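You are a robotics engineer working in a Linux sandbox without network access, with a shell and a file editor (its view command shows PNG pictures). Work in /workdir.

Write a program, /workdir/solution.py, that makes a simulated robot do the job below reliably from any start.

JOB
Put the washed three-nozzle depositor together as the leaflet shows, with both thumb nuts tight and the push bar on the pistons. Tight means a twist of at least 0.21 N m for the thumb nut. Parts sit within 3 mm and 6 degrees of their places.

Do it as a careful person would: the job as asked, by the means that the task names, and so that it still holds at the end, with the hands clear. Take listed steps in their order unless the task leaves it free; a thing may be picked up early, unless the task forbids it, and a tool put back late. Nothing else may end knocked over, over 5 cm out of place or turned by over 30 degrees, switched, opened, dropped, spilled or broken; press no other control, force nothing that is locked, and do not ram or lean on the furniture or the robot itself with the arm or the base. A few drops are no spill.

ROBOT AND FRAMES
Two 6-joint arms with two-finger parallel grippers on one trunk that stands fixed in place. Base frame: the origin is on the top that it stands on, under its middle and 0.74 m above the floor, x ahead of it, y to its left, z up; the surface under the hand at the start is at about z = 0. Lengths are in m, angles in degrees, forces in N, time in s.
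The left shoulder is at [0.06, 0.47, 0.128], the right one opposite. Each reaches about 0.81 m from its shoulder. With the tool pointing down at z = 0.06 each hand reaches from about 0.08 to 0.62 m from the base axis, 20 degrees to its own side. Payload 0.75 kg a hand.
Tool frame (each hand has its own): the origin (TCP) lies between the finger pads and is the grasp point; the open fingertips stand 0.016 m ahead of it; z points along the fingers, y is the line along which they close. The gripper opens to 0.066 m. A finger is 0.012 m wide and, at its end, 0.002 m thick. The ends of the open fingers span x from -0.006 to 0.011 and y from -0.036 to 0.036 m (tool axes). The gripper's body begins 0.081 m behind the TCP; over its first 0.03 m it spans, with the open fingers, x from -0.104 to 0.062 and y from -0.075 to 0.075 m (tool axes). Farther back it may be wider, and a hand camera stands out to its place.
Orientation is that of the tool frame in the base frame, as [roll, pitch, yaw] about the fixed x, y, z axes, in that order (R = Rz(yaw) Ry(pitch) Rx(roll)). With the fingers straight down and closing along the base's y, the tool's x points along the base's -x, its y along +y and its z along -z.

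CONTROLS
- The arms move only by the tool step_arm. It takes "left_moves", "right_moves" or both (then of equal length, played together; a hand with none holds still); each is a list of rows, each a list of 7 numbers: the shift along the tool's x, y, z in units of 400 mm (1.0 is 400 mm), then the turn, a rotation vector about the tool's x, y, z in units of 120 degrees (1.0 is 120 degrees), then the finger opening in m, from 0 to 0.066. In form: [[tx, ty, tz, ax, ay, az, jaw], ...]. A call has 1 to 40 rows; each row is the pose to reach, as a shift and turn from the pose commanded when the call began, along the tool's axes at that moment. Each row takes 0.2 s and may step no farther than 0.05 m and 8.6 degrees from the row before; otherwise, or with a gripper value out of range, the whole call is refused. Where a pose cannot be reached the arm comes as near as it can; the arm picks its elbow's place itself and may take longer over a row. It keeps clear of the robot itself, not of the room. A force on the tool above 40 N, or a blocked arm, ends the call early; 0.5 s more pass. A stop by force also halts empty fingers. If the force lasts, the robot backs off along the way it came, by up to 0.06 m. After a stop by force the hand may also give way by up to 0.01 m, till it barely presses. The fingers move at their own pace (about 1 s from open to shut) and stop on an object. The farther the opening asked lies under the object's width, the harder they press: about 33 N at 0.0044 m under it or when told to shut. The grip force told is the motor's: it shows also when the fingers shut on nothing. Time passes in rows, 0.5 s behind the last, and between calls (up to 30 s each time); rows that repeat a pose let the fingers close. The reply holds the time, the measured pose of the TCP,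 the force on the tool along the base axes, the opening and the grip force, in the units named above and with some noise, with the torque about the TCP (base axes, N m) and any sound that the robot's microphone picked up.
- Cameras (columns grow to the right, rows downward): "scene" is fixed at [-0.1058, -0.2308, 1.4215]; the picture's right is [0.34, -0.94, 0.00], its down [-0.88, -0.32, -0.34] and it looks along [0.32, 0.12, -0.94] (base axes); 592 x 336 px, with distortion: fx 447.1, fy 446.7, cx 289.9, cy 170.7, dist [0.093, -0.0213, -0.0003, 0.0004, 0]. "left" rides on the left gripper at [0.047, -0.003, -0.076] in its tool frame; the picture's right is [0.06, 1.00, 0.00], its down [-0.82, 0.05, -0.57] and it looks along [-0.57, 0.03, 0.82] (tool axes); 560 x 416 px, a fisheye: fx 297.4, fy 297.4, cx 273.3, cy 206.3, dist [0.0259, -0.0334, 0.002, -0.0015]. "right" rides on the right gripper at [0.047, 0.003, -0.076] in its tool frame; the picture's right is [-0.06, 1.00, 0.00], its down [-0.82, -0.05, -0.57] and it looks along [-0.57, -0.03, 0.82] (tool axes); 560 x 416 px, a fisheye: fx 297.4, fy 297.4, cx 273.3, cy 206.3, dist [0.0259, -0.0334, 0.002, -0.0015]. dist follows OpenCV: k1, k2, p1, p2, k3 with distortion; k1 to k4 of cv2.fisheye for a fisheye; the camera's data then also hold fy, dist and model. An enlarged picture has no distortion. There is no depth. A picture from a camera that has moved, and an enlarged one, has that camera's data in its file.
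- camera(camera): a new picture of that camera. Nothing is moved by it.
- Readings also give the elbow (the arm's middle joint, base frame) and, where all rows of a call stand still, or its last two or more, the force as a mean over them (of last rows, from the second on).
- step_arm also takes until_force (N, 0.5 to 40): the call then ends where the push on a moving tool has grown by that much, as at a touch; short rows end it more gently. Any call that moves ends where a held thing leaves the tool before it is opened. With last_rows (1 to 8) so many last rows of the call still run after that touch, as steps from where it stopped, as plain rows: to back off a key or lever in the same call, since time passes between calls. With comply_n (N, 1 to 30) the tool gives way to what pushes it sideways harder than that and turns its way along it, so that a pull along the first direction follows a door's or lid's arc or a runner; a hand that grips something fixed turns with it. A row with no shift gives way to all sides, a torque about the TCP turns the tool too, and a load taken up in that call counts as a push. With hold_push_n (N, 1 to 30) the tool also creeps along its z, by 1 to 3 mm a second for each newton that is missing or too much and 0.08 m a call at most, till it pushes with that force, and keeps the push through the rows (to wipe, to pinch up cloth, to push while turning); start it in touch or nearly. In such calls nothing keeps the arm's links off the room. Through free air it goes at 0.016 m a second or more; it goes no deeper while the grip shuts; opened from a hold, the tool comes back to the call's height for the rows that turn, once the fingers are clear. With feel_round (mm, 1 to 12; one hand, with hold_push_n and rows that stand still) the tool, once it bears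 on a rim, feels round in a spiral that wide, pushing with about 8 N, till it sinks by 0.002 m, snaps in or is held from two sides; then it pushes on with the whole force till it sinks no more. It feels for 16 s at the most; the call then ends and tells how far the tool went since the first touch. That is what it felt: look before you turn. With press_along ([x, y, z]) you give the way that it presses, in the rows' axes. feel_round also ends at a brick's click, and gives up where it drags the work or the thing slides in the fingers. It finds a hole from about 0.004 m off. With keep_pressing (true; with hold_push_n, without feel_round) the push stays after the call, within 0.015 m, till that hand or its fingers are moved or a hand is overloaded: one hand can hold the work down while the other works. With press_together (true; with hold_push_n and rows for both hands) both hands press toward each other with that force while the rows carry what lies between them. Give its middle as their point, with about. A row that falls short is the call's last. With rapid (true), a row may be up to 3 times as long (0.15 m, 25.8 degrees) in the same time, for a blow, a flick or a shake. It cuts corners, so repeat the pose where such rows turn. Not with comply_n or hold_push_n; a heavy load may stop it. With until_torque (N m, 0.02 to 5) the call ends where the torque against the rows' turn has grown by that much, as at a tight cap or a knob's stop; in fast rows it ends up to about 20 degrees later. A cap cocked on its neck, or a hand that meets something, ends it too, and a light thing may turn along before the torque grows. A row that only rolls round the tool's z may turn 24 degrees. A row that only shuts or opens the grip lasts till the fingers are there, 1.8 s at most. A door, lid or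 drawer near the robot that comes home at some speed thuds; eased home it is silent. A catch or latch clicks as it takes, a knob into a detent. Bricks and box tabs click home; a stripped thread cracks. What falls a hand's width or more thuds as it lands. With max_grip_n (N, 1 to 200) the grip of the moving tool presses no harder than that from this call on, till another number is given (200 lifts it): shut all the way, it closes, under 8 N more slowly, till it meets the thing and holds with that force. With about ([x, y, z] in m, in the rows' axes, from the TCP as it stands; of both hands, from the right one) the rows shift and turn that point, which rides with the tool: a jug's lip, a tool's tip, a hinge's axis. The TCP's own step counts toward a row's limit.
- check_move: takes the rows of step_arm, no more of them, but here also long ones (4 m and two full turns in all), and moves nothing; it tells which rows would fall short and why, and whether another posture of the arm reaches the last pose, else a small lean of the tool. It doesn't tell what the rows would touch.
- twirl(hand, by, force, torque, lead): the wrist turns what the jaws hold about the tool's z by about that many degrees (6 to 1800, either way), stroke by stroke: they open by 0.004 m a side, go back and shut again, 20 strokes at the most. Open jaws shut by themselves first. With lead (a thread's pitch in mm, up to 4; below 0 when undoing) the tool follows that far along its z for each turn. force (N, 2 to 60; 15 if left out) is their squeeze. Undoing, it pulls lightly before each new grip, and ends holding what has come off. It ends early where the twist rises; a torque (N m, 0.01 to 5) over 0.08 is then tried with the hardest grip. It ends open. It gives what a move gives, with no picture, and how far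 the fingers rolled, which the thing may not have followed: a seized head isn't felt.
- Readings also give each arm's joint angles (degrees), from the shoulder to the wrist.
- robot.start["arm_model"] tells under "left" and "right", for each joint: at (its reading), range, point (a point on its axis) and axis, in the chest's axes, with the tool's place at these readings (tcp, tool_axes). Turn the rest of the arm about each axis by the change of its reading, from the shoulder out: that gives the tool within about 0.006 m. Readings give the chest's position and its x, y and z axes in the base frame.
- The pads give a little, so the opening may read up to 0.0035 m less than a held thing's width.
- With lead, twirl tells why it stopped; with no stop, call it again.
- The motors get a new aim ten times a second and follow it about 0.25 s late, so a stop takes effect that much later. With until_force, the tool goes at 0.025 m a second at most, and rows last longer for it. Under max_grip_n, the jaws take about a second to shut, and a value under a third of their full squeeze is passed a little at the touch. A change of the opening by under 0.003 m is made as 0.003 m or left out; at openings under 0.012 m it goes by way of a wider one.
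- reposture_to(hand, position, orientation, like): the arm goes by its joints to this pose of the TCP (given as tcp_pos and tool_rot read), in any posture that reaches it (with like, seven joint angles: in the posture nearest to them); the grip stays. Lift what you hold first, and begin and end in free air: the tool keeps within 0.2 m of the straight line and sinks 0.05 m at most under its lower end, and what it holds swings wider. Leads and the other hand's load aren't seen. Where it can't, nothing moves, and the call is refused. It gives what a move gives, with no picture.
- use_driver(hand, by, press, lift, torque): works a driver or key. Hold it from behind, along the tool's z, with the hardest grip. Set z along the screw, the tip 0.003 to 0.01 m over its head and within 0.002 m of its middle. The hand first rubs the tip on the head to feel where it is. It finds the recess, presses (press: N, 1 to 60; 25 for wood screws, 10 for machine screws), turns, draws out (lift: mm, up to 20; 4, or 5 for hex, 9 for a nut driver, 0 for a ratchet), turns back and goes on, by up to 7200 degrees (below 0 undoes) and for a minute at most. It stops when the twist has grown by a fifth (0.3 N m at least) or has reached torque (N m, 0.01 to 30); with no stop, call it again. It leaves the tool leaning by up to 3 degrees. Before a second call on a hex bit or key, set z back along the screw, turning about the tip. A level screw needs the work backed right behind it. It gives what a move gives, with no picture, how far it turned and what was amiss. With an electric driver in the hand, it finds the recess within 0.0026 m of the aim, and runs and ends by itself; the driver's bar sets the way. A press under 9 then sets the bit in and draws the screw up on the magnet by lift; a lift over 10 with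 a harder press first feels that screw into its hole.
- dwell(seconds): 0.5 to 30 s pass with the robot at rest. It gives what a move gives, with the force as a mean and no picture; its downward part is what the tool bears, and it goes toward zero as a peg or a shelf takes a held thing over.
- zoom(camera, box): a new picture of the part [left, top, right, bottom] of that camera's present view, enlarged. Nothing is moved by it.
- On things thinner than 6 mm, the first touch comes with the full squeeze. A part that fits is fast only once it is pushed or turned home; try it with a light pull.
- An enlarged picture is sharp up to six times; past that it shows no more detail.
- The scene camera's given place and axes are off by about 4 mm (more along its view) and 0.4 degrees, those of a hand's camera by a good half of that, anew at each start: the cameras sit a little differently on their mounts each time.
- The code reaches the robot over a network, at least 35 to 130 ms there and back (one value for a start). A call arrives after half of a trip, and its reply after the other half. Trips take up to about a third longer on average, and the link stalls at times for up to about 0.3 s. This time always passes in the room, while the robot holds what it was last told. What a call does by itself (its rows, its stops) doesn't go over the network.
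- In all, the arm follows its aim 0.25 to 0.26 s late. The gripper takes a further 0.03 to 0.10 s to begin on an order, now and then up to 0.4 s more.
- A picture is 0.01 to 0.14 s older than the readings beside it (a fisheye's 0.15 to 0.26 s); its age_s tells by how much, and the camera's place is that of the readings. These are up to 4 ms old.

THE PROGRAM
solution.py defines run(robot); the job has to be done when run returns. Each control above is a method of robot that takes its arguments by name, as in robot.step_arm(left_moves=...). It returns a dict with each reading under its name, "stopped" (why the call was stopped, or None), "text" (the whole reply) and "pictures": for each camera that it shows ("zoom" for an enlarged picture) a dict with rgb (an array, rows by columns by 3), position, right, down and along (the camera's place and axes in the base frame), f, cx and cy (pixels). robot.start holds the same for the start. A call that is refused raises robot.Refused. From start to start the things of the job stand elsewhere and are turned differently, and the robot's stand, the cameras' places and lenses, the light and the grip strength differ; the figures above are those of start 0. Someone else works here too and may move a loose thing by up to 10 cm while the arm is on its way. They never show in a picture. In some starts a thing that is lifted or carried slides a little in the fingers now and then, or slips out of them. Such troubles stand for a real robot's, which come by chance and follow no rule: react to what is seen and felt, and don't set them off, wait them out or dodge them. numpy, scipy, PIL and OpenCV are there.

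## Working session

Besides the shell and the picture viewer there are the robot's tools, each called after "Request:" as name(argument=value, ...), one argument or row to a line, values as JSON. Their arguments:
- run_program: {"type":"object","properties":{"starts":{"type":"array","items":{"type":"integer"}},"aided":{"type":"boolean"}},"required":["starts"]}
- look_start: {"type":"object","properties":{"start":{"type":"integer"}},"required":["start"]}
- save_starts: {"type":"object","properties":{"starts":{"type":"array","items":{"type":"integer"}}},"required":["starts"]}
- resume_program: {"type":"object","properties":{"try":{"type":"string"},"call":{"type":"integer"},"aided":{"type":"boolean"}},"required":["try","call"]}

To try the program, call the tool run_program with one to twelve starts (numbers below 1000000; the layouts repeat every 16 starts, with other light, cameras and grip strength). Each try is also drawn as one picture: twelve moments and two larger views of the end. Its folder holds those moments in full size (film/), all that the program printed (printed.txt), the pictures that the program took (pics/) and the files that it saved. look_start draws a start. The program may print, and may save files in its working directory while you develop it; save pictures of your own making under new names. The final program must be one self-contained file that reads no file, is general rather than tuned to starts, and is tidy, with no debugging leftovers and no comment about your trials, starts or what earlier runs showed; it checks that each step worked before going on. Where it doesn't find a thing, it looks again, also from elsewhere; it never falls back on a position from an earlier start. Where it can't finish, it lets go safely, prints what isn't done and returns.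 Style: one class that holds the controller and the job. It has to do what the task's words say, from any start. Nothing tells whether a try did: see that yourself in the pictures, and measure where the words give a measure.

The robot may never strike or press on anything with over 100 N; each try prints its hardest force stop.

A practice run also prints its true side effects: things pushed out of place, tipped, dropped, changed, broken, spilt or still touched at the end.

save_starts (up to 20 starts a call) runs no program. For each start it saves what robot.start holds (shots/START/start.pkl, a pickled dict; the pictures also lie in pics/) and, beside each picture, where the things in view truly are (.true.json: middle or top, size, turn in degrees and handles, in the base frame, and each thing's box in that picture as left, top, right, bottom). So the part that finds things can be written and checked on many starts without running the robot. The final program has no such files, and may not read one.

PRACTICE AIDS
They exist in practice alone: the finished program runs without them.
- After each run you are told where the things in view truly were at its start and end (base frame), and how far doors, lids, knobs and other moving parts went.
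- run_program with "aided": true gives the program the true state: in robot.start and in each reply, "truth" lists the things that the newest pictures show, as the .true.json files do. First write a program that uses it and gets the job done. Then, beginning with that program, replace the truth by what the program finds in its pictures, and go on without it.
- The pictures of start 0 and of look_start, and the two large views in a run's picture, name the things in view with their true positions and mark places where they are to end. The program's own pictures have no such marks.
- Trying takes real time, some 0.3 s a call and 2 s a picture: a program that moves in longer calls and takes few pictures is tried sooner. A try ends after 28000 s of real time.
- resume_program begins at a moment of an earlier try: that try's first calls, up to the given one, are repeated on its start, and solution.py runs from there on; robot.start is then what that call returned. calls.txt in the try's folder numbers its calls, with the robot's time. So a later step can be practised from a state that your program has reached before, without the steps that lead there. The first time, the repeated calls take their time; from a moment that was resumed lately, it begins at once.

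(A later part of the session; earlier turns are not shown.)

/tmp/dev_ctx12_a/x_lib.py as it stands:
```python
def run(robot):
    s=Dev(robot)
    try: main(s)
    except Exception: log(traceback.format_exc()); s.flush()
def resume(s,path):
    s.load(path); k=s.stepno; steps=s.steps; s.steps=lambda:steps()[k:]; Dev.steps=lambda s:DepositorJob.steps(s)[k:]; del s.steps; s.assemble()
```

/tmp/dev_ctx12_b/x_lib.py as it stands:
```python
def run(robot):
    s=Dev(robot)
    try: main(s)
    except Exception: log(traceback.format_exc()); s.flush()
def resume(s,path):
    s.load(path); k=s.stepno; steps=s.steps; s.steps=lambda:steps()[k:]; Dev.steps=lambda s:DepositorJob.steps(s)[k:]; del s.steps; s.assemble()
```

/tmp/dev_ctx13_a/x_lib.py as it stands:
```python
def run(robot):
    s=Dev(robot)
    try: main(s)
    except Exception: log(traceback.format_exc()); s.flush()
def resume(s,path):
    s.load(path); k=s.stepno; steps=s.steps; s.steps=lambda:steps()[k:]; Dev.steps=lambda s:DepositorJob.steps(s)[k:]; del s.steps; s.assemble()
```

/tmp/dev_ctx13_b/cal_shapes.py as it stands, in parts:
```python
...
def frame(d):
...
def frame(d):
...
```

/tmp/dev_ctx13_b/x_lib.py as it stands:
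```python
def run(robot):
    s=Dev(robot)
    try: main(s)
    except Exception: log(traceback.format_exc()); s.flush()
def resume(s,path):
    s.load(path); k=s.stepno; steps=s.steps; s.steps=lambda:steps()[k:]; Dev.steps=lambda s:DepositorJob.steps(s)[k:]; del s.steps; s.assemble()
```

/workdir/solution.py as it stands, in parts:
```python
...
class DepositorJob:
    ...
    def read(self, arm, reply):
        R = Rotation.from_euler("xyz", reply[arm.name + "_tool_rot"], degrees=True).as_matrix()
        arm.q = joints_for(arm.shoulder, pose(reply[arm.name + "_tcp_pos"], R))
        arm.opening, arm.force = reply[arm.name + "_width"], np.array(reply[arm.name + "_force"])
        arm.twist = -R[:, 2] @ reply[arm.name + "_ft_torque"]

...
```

```bash
cd /workdir; cat build.sh; ./build.sh; wc solution.py; python3 -c "import ast;ast.parse(open('solution.py').read())"; cp solution.py dev/final_057.txt; python3 -m pyflakes solution.py 2>&1 | head; grep -n "truth\|open(\|pickle\|imwrite\|save" solution.py | head -20; tail -30 solution.py
```

```text
#!/bin/bash
# build.sh [experiment]: with an argument adds the dev wrapper and dev/x_<name>.py
cd /workdir/dev
cat a_geom.py b_parts.py c_vision.py d_arm.py e_find.py f_grips.py g_core.py h_moves.py i_find.py j_job.py > ../solution.py 2>/dev/null
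if [ -n "$1" ]; then cat z_dev.py x_lib.py x_$1.py >> ../solution.py; else cat k_run.py >> ../solution.py; fi
python3 -m py_compile ../solution.py
  2263  15801 124800 solution.py
python3.13: No module named pyflakes
        return [("finding the parts", self.survey),
                ("standing the frame within reach", self.set_frame),
                ("the nozzles", lambda: self.install(NOZZLE)),
                ("the barrels", lambda: self.install(BARREL)),
                ("the clamp plate", lambda: self.install(PLATE)),
                ("the thumb nuts", lambda: self.install(NUT)),
                ("running down the first nut", lambda: self.run_down(first)),
                ("running down the second nut", lambda: self.run_down(second)),
                ("snugging the second nut", lambda: self.tighten(second, SNUG)),
                ("tightening the first nut", lambda: self.tighten(first, TIGHT)),
                ("tightening the second nut", lambda: self.tighten(second, TIGHT)),
                ("the pistons", lambda: self.install(PISTON)),
                ("the push bar", lambda: self.install(BAR))]

    def assemble(self):
        steps = self.steps()
        while steps and self.persist(steps[0][1]):
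            steps.pop(0)
        self.persist(self.stand_clear)
        print("Not done: " + ", ".join(name for name, _ in steps) + "." if steps else "The depositor is put together.")

    def stand_clear(self):
        if any(arm.jaw == 0 for arm in self.arms):
            raise Setback("a hand is still shut")
        for arm in self.arms:
            self.park(arm)


def run(robot):
    DepositorJob(robot).assemble()
```

```bash
cd /workdir; grep -n -i "trial\|earlier\|practice\|debug\|TODO\|aided\|start [0-9]\|seen in\|showed\|runs" solution.py | head -30; echo ---; grep -n "print(" solution.py; echo ---; grep -n "^class \|^def " solution.py | head -80
```

```text
2065:        runs = np.flatnonzero(np.diff(np.r_[False, free, False])).reshape(-1, 2) - (0, 1)
2066:        if not len(runs) or np.diff(runs).max() < 6:
2068:        first, last = rolls[runs[np.diff(runs).argmax()]]
---
2127:                    print(f"A thumb nut is {'tight' if twist == TIGHT else 'snug'}: the wrist reads {held:.2f} N m.")
2228:                print(f"Setback: {setback}.")
2253:        print("Not done: " + ", ".join(name for name, _ in steps) + "." if steps else "The depositor is put together.")
---
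22:class Record:
29:class Setback(Exception):
35:def unit(v):
40:def turn(vector):
44:def turn_vector(R):
48:def pose(p=(0, 0, 0), R=np.eye(3)):
54:def inverse(T):
58:def apply(T, points):
62:def shifted(T, offset):
66:def nudged(T, step):
71:def step_between(A, B):
76:def carried(a, b):
83:def swing(a, b):
91:def angle(a, b):
95:def flat_pose(x, y, yaw, z=0.0):
99:def yaw_of(T):
113:def edge_rows(a, b, n1, n2, out, ink, shows, spacing=2.5):
121:def rounded_rectangle(half_x, half_y, radius, centre=(0, 0)):
128:def circle(centre=(0, 0), hole=False, sides=48):
134:def sweep(outline, profile, ink=ANY, creases=(), hidden=(), spacing=2.5):
156:def painted(radius, z, out, ink, facing=None):
166:def polyhedron(corners, ink=ANY, shows=OUTLINE, spacing=2.5):
176:def solid(corners, holes=()):
185:def box(xs, ys, zs):
189:def cone(r0, z0, r1, z1, centre=(0, 0), sides=16):
194:def slab(half_x, half_y, radius, z0, z1, centre=(0, 0)):
199:def shape(name, edges, solids, round=False, rough=0.12):
204:def bevelled(z0, z1, bevel):
208:def bore(radius, z0, z1, chamfer):
220:def frame_shape():
234:def plate_shape():
241:def bar_shape():
247:def nozzle_shape():
254:def barrel_shape():
262:def piston_shape():
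272:def nut_shape():
281:def left_drainer_shape():
293:def right_drainer_shape():
302:def leaflet_shape():
328:def hand_shape(opening):
341:def hand_balls(opening):
362:def view_of(picture):
370:def project(view, camera, points):
375:def rays(view, camera, pixels):
380:def blocked(eye, points, bodies):
406:def visible_edges(view, camera, T, edges, bodies, pitch=5.0, most=420):
422:def edge_normals(view, camera, T, rows):
432:def direction_fields(view, blur):
448:def edge_agreement(view, pixels, normal, ink, blur):
459:def edge_profiles(view, at, normal, ink, reach):
475:def pixel_rates(view, camera, origin, points):
483:def root_of(covariance):
488:def searched(shown, T, root, rng):
511:def edge_misses(view, camera, rows, T, rough, reach, sigma):
522:def fit(sights, guess, covariance, form, rng):
545:def best_fit(sights, guesses, pivot, spread, form, rng):
551:def camera_pose(picture):
556:def zoom_box(lens, middle, half):
578:def about(axis, angles):
584:def poses(p, R):
590:def linkage(shoulder, q):
601:def joints_for(shoulder, T):
612:def gravity_torques(shoulder, arm):
623:def friction_lag(shoulder, q):
629:def strain(q):
637:def body_balls(shoulder, q, balls):
647:def gaps(points, T, form, within):
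660:def outside_of(columns, corners):
666:def rows_needed(shoulder, a, b, shift, rotation):
673:def rows_between(shoulder, a, b):
677:def eased(a, b, shoulder):
708:def colours_of(view):
726:def grown(mask, cells=1):
730:def sight_of(view, camera, surroundings):
741:def explain(sight, T, form):
758:def evidence_in(sight, form):
766:def isolated(evidence):
772:def skin_of(form):
788:def coverage(sight, evidence, form, T):
808:def lowest(form, R):
```

```bash
cd /workdir; python3 - <<'E'
import ast,re,collections
src=open('solution.py').read()
t=ast.parse(src)
names=collections.Counter(re.findall(r'[A-Za-z_][A-Za-z_0-9]*',src))
for n in ast.walk(t):
    if isinstance(n,(ast.FunctionDef,ast.ClassDef)) and names[n.name]<2: print('unused def',n.name)
    if isinstance(n,ast.Assign):
        for x in n.targets:
            for y in ast.walk(x):
                if isinstance(y,ast.Name) and names[y.id]<2: print('unused var',y.id,y.lineno)
                if isinstance(y,ast.Attribute) and names[y.attr]<2: print('unused attr',y.attr,y.lineno)
    if isinstance(n,(ast.Import,ast.ImportFrom)):
        for a in n.names:
            nm=(a.asname or a.name).split('.')[0]
            if names[nm]<2: print('unused import',nm)
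print(max(len(l) for l in src.splitlines()))
E
sed -n 1,40p solution.py
```

```text
166
"""Puts the three-nozzle depositor together, with two arms and their hand cameras.

The parts are found by fitting their shapes to pictures from several sides. The frame is slid within easy reach, and the parts
go on in the leaflet's order: nozzles, barrels, clamp plate, thumb nuts (run down, then tightened in turn), pistons, push bar.
Each part is looked at before it is taken, over its seat and once it sits. After any setback the job looks round again.
"""

import collections
import functools
import itertools

import cv2
import numpy as np
from scipy.spatial import ConvexHull
from scipy.spatial.transform import Rotation

MM = 0.001
DEG = np.pi / 180
X, Y, Z = np.eye(3)


class Record:
    """Named fields; two records are equal only if they are the same one."""

    def __init__(self, **fields):
        self.__dict__.update(fields)


class Setback(Exception):
    """Something went otherwise than planned: the job has to take stock before it goes on."""


# ---------------------------------------------------------------- poses

def unit(v):
    v = np.asarray(v, float)
    return v / np.maximum(np.linalg.norm(v, axis=-1, keepdims=True), 1e-12)


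def turn(vector):
```

Request:
run_program(
  starts=[86,87,88,89,90,91,92,93],
)

```text
start 86: the program ran to its end; ended at 1324 s after 980 calls; force stops 0; side effects: none; picture: runs/057_start86/film.png
truly, at the start (base frame, m): depositor frame middle [0.282, 0.024, 0.086], turned -29.0 degrees; depositor nozzle middle [0.328, 0.362, 0.04], turned -90.0 degrees; depositor barrel middle [0.408, 0.367, 0.048], turned -90.0 degrees; depositor piston middle [0.547, -0.205, 0.011], turned -84.0 degrees; depositor nozzle middle [0.328, 0.3, 0.04], turned -90.0 degrees; depositor barrel middle [0.249, 0.395, 0.048], turned -99.0 degrees; depositor piston middle [0.368, -0.371, 0.074], turned 92.0 degrees; depositor nozzle middle [0.328, 0.238, 0.04], turned -90.0 degrees; depositor barrel middle [0.496, 0.236, 0.04], turned 20.0 degrees; depositor piston middle [0.431, -0.353, 0.074], turned -178.0 degrees; clamp plate middle [0.264, -0.25, 0.024], turned -92.0 degrees; push bar middle [0.34, -0.253, 0.027], turned -92.0 degrees; thumb nut middle [0.232, 0.337, 0.017], turned 93.0 degrees; thumb nut middle [0.221, 0.269, 0.01], turned 32.0 degrees; piston drainer middle [0.336, -0.253, 0.01], turned -92.0 degrees; depositor leaflet middle [0.604, 0.032, 0.133], turned -92.0 degrees
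truly, at the end (base frame, m): depositor frame middle [0.248, 0.058, 0.086], turned 23.0 degrees; depositor nozzle middle [0.197, 0.036, 0.054], turned -109.0 degrees; depositor barrel middle [0.197, 0.035, 0.102], turned 149.0 degrees; depositor piston middle [0.197, 0.036, 0.142], turned 2.0 degrees; depositor nozzle middle [0.248, 0.057, 0.054], turned 173.0 degrees; depositor barrel middle [0.247, 0.057, 0.102], turned -72.0 degrees; depositor piston middle [0.299, 0.081, 0.142], turned 32.0 degrees; depositor nozzle middle [0.299, 0.08, 0.054], turned -172.0 degrees; depositor barrel middle [0.298, 0.08, 0.102], turned -126.0 degrees; depositor piston middle [0.248, 0.058, 0.142], turned -138.0 degrees; clamp plate middle [0.248, 0.057, 0.146], turned 23.0 degrees; push bar middle [0.249, 0.06, 0.197], turned 23.0 degrees; thumb nut middle [0.154, 0.018, 0.158], turned -17.0 degrees; thumb nut middle [0.342, 0.099, 0.158], turned -127.0 degrees; barrel drainer middle [0.339, 0.302, 0.024], turned -90.0 degrees; piston drainer middle [0.336, -0.253, 0.01], turned -92.0 degrees
A thumb nut is snug: the wrist reads 0.14 N m.
A thumb nut is tight: the wrist reads 0.36 N m.
A thumb nut is tight: the wrist reads 0.37 N m.
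The depositor is put together.

start 87: the program ran to its end; ended at 1136 s after 903 calls; force stops 0; side effects: none; picture: runs/057_start87/film.png
truly, at the start (base frame, m): depositor frame middle [0.233, 0.014, 0.086], turned 6.0 degrees; depositor nozzle middle [0.328, 0.362, 0.04], turned -90.0 degrees; depositor barrel middle [0.265, 0.452, 0.019], turned 1.0 degrees; depositor piston middle [0.352, -0.375, 0.074], turned -16.0 degrees; depositor nozzle middle [0.328, 0.3, 0.04], turned -90.0 degrees; depositor barrel middle [0.408, 0.3, 0.048], turned -90.0 degrees; depositor piston middle [0.406, -0.15, 0.074], turned -91.0 degrees; depositor nozzle middle [0.328, 0.239, 0.04], turned -90.0 degrees; depositor barrel middle [0.497, 0.23, 0.02], turned 90.0 degrees; depositor piston middle [0.434, -0.316, 0.074], turned 179.0 degrees; clamp plate middle [0.267, -0.255, 0.024], turned -93.0 degrees; push bar middle [0.343, -0.259, 0.027], turned -93.0 degrees; thumb nut middle [0.445, 0.382, 0.017], turned -60.0 degrees; thumb nut middle [0.333, 0.191, 0.01], turned -42.0 degrees; piston drainer middle [0.339, -0.259, 0.01], turned -93.0 degrees; depositor leaflet middle [0.602, -0.009, 0.133], turned -90.0 degrees
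truly, at the end (base frame, m): depositor frame middle [0.239, 0.008, 0.086], turned 32.0 degrees; depositor nozzle middle [0.239, 0.007, 0.054], turned -180.0 degrees; depositor barrel middle [0.286, 0.036, 0.102], turned -42.0 degrees; depositor piston middle [0.192, -0.023, 0.142], turned 39.0 degrees; depositor nozzle middle [0.192, -0.023, 0.054], turned -71.0 degrees; depositor barrel middle [0.192, -0.022, 0.102], turned -45.0 degrees; depositor piston middle [0.239, 0.007, 0.142], turned -80.0 degrees; depositor nozzle middle [0.286, 0.037, 0.054], turned -148.0 degrees; depositor barrel middle [0.239, 0.008, 0.102], turned 112.0 degrees; depositor piston middle [0.286, 0.037, 0.142], turned -129.0 degrees; clamp plate middle [0.239, 0.009, 0.146], turned -148.0 degrees; push bar middle [0.24, 0.006, 0.197], turned 32.0 degrees; thumb nut middle [0.153, -0.047, 0.158], turned -132.0 degrees; thumb nut middle [0.325, 0.062, 0.158], turned 108.0 degrees; barrel drainer middle [0.339, 0.303, 0.024], turned -90.0 degrees; piston drainer middle [0.339, -0.259, 0.01], turned -93.0 degrees
A thumb nut is snug: the wrist reads 0.14 N m.
A thumb nut is tight: the wrist reads 0.37 N m.
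A thumb nut is tight: the wrist reads 0.38 N m.
The depositor is put together.

start 88: the program ran to its end; ended at 1116 s after 838 calls; force stops 0; side effects: none; picture: runs/057_start88/film.png
truly, at the start (base frame, m): depositor frame middle [0.339, 0.053, 0.086], turned -158.0 degrees; depositor nozzle middle [0.327, 0.347, 0.04], turned -89.0 degrees; depositor barrel middle [0.478, 0.451, 0.02], turned -173.0 degrees; depositor piston middle [0.34, -0.13, 0.074], turned -131.0 degrees; depositor nozzle middle [0.328, 0.285, 0.04], turned -89.0 degrees; depositor barrel middle [0.408, 0.287, 0.048], turned -89.0 degrees; depositor piston middle [0.412, -0.25, 0.074], turned -90.0 degrees; depositor nozzle middle [0.33, 0.224, 0.04], turned -89.0 degrees; depositor barrel middle [0.482, 0.234, 0.043], turned -96.0 degrees; depositor piston middle [0.446, -0.371, 0.074], turned -72.0 degrees; clamp plate middle [0.268, -0.25, 0.024], turned -90.0 degrees; push bar middle [0.344, -0.25, 0.027], turned -90.0 degrees; thumb nut middle [0.255, 0.392, 0.012], turned -161.0 degrees; thumb nut middle [0.272, 0.307, 0.017], turned -175.0 degrees; piston drainer middle [0.34, -0.25, 0.01], turned -90.0 degrees; barrel drainer middle [0.34, 0.286, 0.024], turned -89.0 degrees
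truly, at the end (base frame, m): depositor frame middle [0.286, 0.05, 0.086], turned -149.0 degrees; depositor nozzle middle [0.286, 0.05, 0.054], turned -117.0 degrees; depositor barrel middle [0.334, 0.079, 0.102], turned 122.0 degrees; depositor piston middle [0.334, 0.08, 0.142], turned -104.0 degrees; depositor nozzle middle [0.333, 0.079, 0.054], turned -88.0 degrees; depositor barrel middle [0.237, 0.02, 0.102], turned -173.0 degrees; depositor piston middle [0.287, 0.05, 0.142], turned -61.0 degrees; depositor nozzle middle [0.238, 0.021, 0.054], turned -57.0 degrees; depositor barrel middle [0.286, 0.049, 0.102], turned 165.0 degrees; depositor piston middle [0.238, 0.021, 0.142], turned -6.0 degrees; clamp plate middle [0.286, 0.051, 0.146], turned 31.0 degrees; push bar middle [0.287, 0.052, 0.197], turned 31.0 degrees; thumb nut middle [0.373, 0.103, 0.158], turned 5.0 degrees; thumb nut middle [0.198, -0.003, 0.158], turned 151.0 degrees; barrel drainer middle [0.338, 0.289, 0.024], turned -88.0 degrees; piston drainer middle [0.34, -0.25, 0.01], turned -90.0 degrees
A thumb nut is snug: the wrist reads 0.13 N m.
A thumb nut is tight: the wrist reads 0.36 N m.
A thumb nut is tight: the wrist reads 0.50 N m.
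The depositor is put together.

start 89: the program ran to its end; ended at 1157 s after 912 calls; force stops 0; side effects: none; picture: runs/057_start89/film.png
truly, at the start (base frame, m): depositor frame middle [0.235, 0.048, 0.086], turned 164.0 degrees; depositor nozzle middle [0.319, 0.373, 0.04], turned -92.0 degrees; depositor barrel middle [0.168, 0.346, 0.02], turned -95.0 degrees; depositor piston middle [0.536, -0.326, 0.011], turned 92.0 degrees; depositor nozzle middle [0.317, 0.311, 0.04], turned -92.0 degrees; depositor barrel middle [0.249, 0.41, 0.048], turned 100.0 degrees; depositor piston middle [0.408, -0.452, 0.011], turned -16.0 degrees; depositor nozzle middle [0.315, 0.25, 0.04], turned -92.0 degrees; depositor barrel middle [0.489, 0.223, 0.037], turned -153.0 degrees; depositor piston middle [0.411, -0.312, 0.074], turned -87.0 degrees; clamp plate middle [0.263, -0.248, 0.024], turned -87.0 degrees; push bar middle [0.339, -0.243, 0.027], turned -87.0 degrees; thumb nut middle [0.447, 0.29, 0.012], turned 105.0 degrees; thumb nut middle [0.227, 0.19, 0.009], turned 24.0 degrees; piston drainer middle [0.335, -0.243, 0.01], turned -87.0 degrees; depositor leaflet middle [0.604, 0.036, 0.133], turned -92.0 degrees
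truly, at the end (base frame, m): depositor frame middle [0.272, 0.035, 0.086], turned -148.0 degrees; depositor nozzle middle [0.32, 0.064, 0.054], turned 179.0 degrees; depositor barrel middle [0.32, 0.064, 0.102], turned 179.0 degrees; depositor piston middle [0.225, 0.006, 0.142], turned -137.0 degrees; depositor nozzle middle [0.225, 0.006, 0.054], turned -57.0 degrees; depositor barrel middle [0.225, 0.006, 0.102], turned -29.0 degrees; depositor piston middle [0.273, 0.035, 0.142], turned -69.0 degrees; depositor nozzle middle [0.273, 0.035, 0.054], turned -147.0 degrees; depositor barrel middle [0.274, 0.035, 0.102], turned 107.0 degrees; depositor piston middle [0.32, 0.064, 0.142], turned -124.0 degrees; clamp plate middle [0.273, 0.035, 0.146], turned 32.0 degrees; push bar middle [0.273, 0.036, 0.197], turned 32.0 degrees; thumb nut middle [0.359, 0.089, 0.158], turned 6.0 degrees; thumb nut middle [0.186, -0.019, 0.158], turned -20.0 degrees; barrel drainer middle [0.328, 0.311, 0.024], turned -92.0 degrees; piston drainer middle [0.334, -0.244, 0.01], turned -87.0 degrees
Setback: the barrel slipped in the hand.
A thumb nut is snug: the wrist reads 0.13 N m.
A thumb nut is tight: the wrist reads 0.38 N m.
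A thumb nut is tight: the wrist reads 0.39 N m.
The depositor is put together.

start 90: the program ran to its end; ended at 1224 s after 971 calls; force stops 0; side effects: none; picture: runs/057_start90/film.png
truly, at the start (base frame, m): depositor frame middle [0.242, 0.029, 0.086], turned 34.0 degrees; depositor nozzle middle [0.328, 0.362, 0.04], turned -90.0 degrees; depositor barrel middle [0.513, 0.376, 0.019], turned -93.0 degrees; depositor piston middle [0.414, -0.13, 0.074], turned 93.0 degrees; depositor nozzle middle [0.328, 0.3, 0.04], turned -90.0 degrees; depositor barrel middle [0.408, 0.3, 0.048], turned -90.0 degrees; depositor piston middle [0.54, -0.342, 0.011], turned 90.0 degrees; depositor nozzle middle [0.328, 0.239, 0.04], turned -90.0 degrees; depositor barrel middle [0.408, 0.233, 0.048], turned -90.0 degrees; depositor piston middle [0.4, -0.353, 0.074], turned 84.0 degrees; clamp plate middle [0.265, -0.25, 0.024], turned -89.0 degrees; push bar middle [0.341, -0.249, 0.027], turned -89.0 degrees; thumb nut middle [0.22, 0.378, 0.01], turned -128.0 degrees; thumb nut middle [0.249, 0.287, 0.017], turned -156.0 degrees; piston drainer middle [0.337, -0.249, 0.01], turned -89.0 degrees; depositor leaflet middle [0.583, -0.023, 0.133], turned -89.0 degrees
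truly, at the end (base frame, m): depositor frame middle [0.241, 0.037, 0.086], turned 37.0 degrees; depositor nozzle middle [0.285, 0.071, 0.054], turned -118.0 degrees; depositor barrel middle [0.285, 0.07, 0.102], turned -112.0 degrees; depositor piston middle [0.242, 0.037, 0.142], turned 116.0 degrees; depositor nozzle middle [0.242, 0.037, 0.054], turned -128.0 degrees; depositor barrel middle [0.242, 0.037, 0.102], turned 171.0 degrees; depositor piston middle [0.196, 0.002, 0.142], turned -112.0 degrees; depositor nozzle middle [0.196, 0.002, 0.054], turned -65.0 degrees; depositor barrel middle [0.197, 0.001, 0.102], turned -175.0 degrees; depositor piston middle [0.285, 0.071, 0.142], turned 60.0 degrees; clamp plate middle [0.241, 0.038, 0.146], turned 37.0 degrees; push bar middle [0.241, 0.037, 0.197], turned 38.0 degrees; thumb nut middle [0.322, 0.098, 0.158], turned -44.0 degrees; thumb nut middle [0.16, -0.025, 0.158], turned 164.0 degrees; barrel drainer middle [0.337, 0.302, 0.024], turned -90.0 degrees; piston drainer middle [0.337, -0.249, 0.01], turned -89.0 degrees
Setback: the nozzle slipped in the hand.
A thumb nut is snug: the wrist reads 0.12 N m.
A thumb nut is tight: the wrist reads 0.37 N m.
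A thumb nut is tight: the wrist reads 0.41 N m.
The depositor is put together.

start 91: the program ran to its end; ended at 1159 s after 930 calls; force stops 0; side effects: none; picture: runs/057_start91/film.png
truly, at the start (base frame, m): depositor frame middle [0.227, 0.029, 0.086], turned -27.0 degrees; depositor nozzle middle [0.322, 0.37, 0.04], turned -86.0 degrees; depositor barrel middle [0.375, 0.461, 0.019], turned -177.0 degrees; depositor piston middle [0.324, -0.136, 0.074], turned -98.0 degrees; depositor nozzle middle [0.326, 0.308, 0.04], turned -86.0 degrees; depositor barrel middle [0.438, 0.377, 0.048], turned 30.0 degrees; depositor piston middle [0.434, -0.049, 0.011], turned -6.0 degrees; depositor nozzle middle [0.331, 0.247, 0.04], turned -86.0 degrees; depositor barrel middle [0.492, 0.301, 0.019], turned 94.0 degrees; depositor piston middle [0.517, -0.432, 0.011], turned -124.0 degrees; clamp plate middle [0.268, -0.25, 0.024], turned -90.0 degrees; push bar middle [0.344, -0.25, 0.027], turned -90.0 degrees; thumb nut middle [0.259, 0.218, 0.017], turned 7.0 degrees; thumb nut middle [0.26, 0.398, 0.017], turned 140.0 degrees; piston drainer middle [0.34, -0.25, 0.01], turned -90.0 degrees; barrel drainer middle [0.338, 0.309, 0.024], turned -86.0 degrees
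truly, at the end (base frame, m): depositor frame middle [0.214, 0.024, 0.086], turned -49.0 degrees; depositor nozzle middle [0.213, 0.023, 0.054], turned 165.0 degrees; depositor barrel middle [0.176, 0.065, 0.102], turned 71.0 degrees; depositor piston middle [0.177, 0.066, 0.142], turned -74.0 degrees; depositor nozzle middle [0.25, -0.019, 0.054], turned -91.0 degrees; depositor barrel middle [0.25, -0.019, 0.102], turned -31.0 degrees; depositor piston middle [0.213, 0.024, 0.142], turned 171.0 degrees; depositor nozzle middle [0.177, 0.066, 0.054], turned 22.0 degrees; depositor barrel middle [0.213, 0.023, 0.102], turned 176.0 degrees; depositor piston middle [0.25, -0.019, 0.142], turned -121.0 degrees; clamp plate middle [0.214, 0.024, 0.146], turned 131.0 degrees; push bar middle [0.214, 0.025, 0.197], turned 131.0 degrees; thumb nut middle [0.28, -0.053, 0.158], turned -97.0 degrees; thumb nut middle [0.147, 0.101, 0.158], turned 48.0 degrees; barrel drainer middle [0.337, 0.308, 0.024], turned -86.0 degrees; piston drainer middle [0.34, -0.25, 0.01], turned -90.0 degrees
Setback: the nozzle slipped in the hand.
A thumb nut is snug: the wrist reads 0.15 N m.
A thumb nut is tight: the wrist reads 0.37 N m.
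A thumb nut is tight: the wrist reads 0.50 N m.
The depositor is put together.

start 92: the program ran to its end; ended at 1180 s after 917 calls; force stops 0; side effects: none; picture: runs/057_start92/film.png
truly, at the start (base frame, m): depositor frame middle [0.226, 0.046, 0.086], turned 173.0 degrees; depositor nozzle middle [0.33, 0.376, 0.04], turned -91.0 degrees; depositor barrel middle [0.41, 0.38, 0.048], turned -91.0 degrees; depositor piston middle [0.432, -0.038, 0.011], turned -176.0 degrees; depositor nozzle middle [0.328, 0.315, 0.04], turned -91.0 degrees; depositor barrel middle [0.435, 0.277, 0.048], turned 74.0 degrees; depositor piston middle [0.395, -0.455, 0.011], turned -9.0 degrees; depositor nozzle middle [0.327, 0.253, 0.04], turned -91.0 degrees; depositor barrel middle [0.454, 0.107, 0.04], turned 154.0 degrees; depositor piston middle [0.527, -0.317, 0.011], turned -100.0 degrees; clamp plate middle [0.274, -0.231, 0.024], turned -95.0 degrees; push bar middle [0.35, -0.237, 0.027], turned -95.0 degrees; thumb nut middle [0.219, 0.329, 0.011], turned 161.0 degrees; thumb nut middle [0.243, 0.242, 0.017], turned -3.0 degrees; piston drainer middle [0.346, -0.237, 0.01], turned -95.0 degrees; depositor leaflet middle [0.609, -0.017, 0.133], turned -94.0 degrees
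truly, at the end (base frame, m): depositor frame middle [0.242, 0.063, 0.086], turned -163.0 degrees; depositor nozzle middle [0.242, 0.063, 0.054], turned 147.0 degrees; depositor barrel middle [0.243, 0.063, 0.102], turned -84.0 degrees; depositor piston middle [0.243, 0.063, 0.142], turned 5.0 degrees; depositor nozzle middle [0.189, 0.046, 0.054], turned -105.0 degrees; depositor barrel middle [0.19, 0.047, 0.102], turned 85.0 degrees; depositor piston middle [0.296, 0.08, 0.142], turned -46.0 degrees; depositor nozzle middle [0.296, 0.08, 0.054], turned -175.0 degrees; depositor barrel middle [0.296, 0.08, 0.102], turned 93.0 degrees; depositor piston middle [0.19, 0.047, 0.142], turned 99.0 degrees; clamp plate middle [0.242, 0.063, 0.146], turned 17.0 degrees; push bar middle [0.243, 0.063, 0.197], turned 18.0 degrees; thumb nut middle [0.339, 0.093, 0.158], turned -180.0 degrees; thumb nut middle [0.144, 0.033, 0.158], turned -48.0 degrees; barrel drainer middle [0.337, 0.316, 0.024], turned -91.0 degrees; piston drainer middle [0.346, -0.237, 0.01], turned -95.0 degrees
A thumb nut is snug: the wrist reads 0.16 N m.
A thumb nut is tight: the wrist reads 0.36 N m.
A thumb nut is tight: the wrist reads 0.44 N m.
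The depositor is put together.

start 93: the program ran to its end; ended at 1092 s after 871 calls; force stops 0; side effects: none; picture: runs/057_start93/film.png
truly, at the start (base frame, m): depositor frame middle [0.339, 0.049, 0.086], turned -172.0 degrees; depositor nozzle middle [0.328, 0.362, 0.04], turned -90.0 degrees; depositor barrel middle [0.445, 0.369, 0.048], turned -143.0 degrees; depositor piston middle [0.51, -0.181, 0.055], turned 164.0 degrees; depositor nozzle middle [0.328, 0.3, 0.04], turned -90.0 degrees; depositor barrel middle [0.235, 0.318, 0.048], turned 138.0 degrees; depositor piston middle [0.505, -0.128, 0.052], turned 83.0 degrees; depositor nozzle middle [0.328, 0.238, 0.04], turned -90.0 degrees; depositor barrel middle [0.325, 0.156, 0.02], turned -5.0 degrees; depositor piston middle [0.444, -0.294, 0.074], turned -172.0 degrees; clamp plate middle [0.268, -0.25, 0.024], turned -90.0 degrees; push bar middle [0.344, -0.25, 0.027], turned -90.0 degrees; thumb nut middle [0.256, 0.408, 0.012], turned 58.0 degrees; thumb nut middle [0.461, 0.263, 0.011], turned 169.0 degrees; piston drainer middle [0.34, -0.25, 0.01], turned -90.0 degrees; barrel drainer middle [0.34, 0.3, 0.024], turned -90.0 degrees
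truly, at the end (base frame, m): depositor frame middle [0.323, 0.071, 0.086], turned -160.0 degrees; depositor nozzle middle [0.376, 0.09, 0.054], turned 125.0 degrees; depositor barrel middle [0.272, 0.051, 0.102], turned -140.0 degrees; depositor piston middle [0.323, 0.07, 0.142], turned -82.0 degrees; depositor nozzle middle [0.271, 0.052, 0.054], turned -69.0 degrees; depositor barrel middle [0.323, 0.07, 0.102], turned -167.0 degrees; depositor piston middle [0.272, 0.051, 0.142], turned -174.0 degrees; depositor nozzle middle [0.323, 0.071, 0.054], turned -115.0 degrees; depositor barrel middle [0.376, 0.089, 0.102], turned 80.0 degrees; depositor piston middle [0.376, 0.089, 0.142], turned 136.0 degrees; clamp plate middle [0.324, 0.071, 0.146], turned 20.0 degrees; push bar middle [0.324, 0.07, 0.197], turned 20.0 degrees; thumb nut middle [0.419, 0.106, 0.158], turned -133.0 degrees; thumb nut middle [0.228, 0.036, 0.158], turned 72.0 degrees; barrel drainer middle [0.338, 0.301, 0.024], turned -90.0 degrees; piston drainer middle [0.34, -0.25, 0.01], turned -90.0 degrees
Setback: the frame slipped in the hand.
A thumb nut is snug: the wrist reads 0.12 N m.
A thumb nut is tight: the wrist reads 0.36 N m.
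A thumb nut is tight: the wrist reads 0.42 N m.
The depositor is put together.
```

View /workdir/runs/057_start86/film.png

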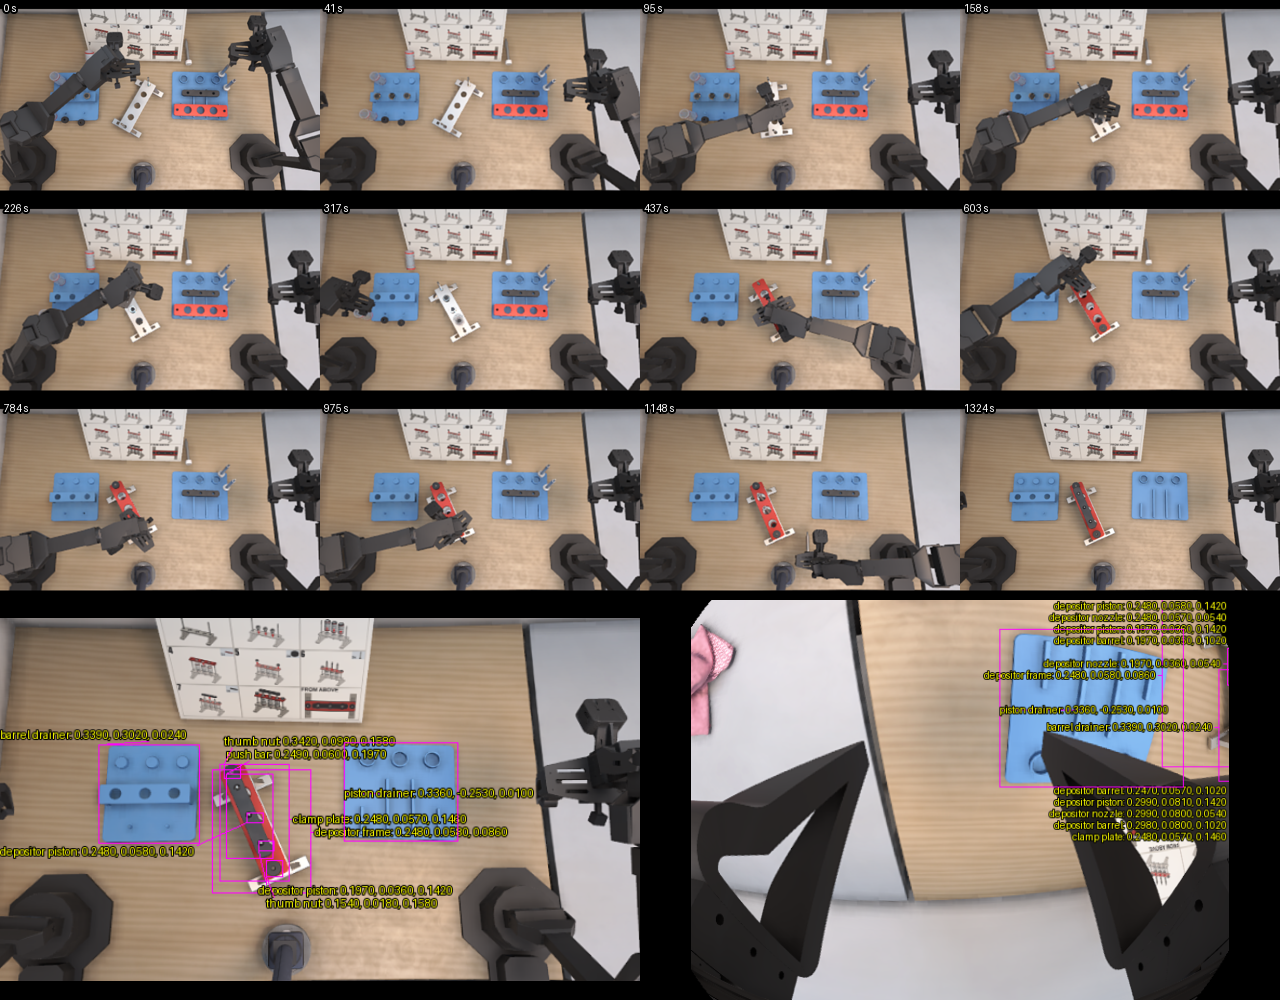

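```bash
cd /workdir; cmp solution.py dev/final_057.txt && echo same
for s in 86 87 88 89 90 91 92 93; do echo $s $(grep -c -i "thud" runs/057_start$s/calls.txt) $(grep -c -i "crack" runs/057_start$s/calls.txt); done; head -5 runs/057_start89/calls.txt; ls runs/057_start89
```

```text
same
86 0 0
87 0 0
88 0 0
89 0 0
90 0 0
91 0 0
92 0 0
93 0 0
1 2.0 s step_arm
2 3.8 s step_arm
3 4.8 s dwell
4 4.8 s zoom
5 6.8 s step_arm
calls.txt
film
film.png
pics
printed.txt
solution.py
```

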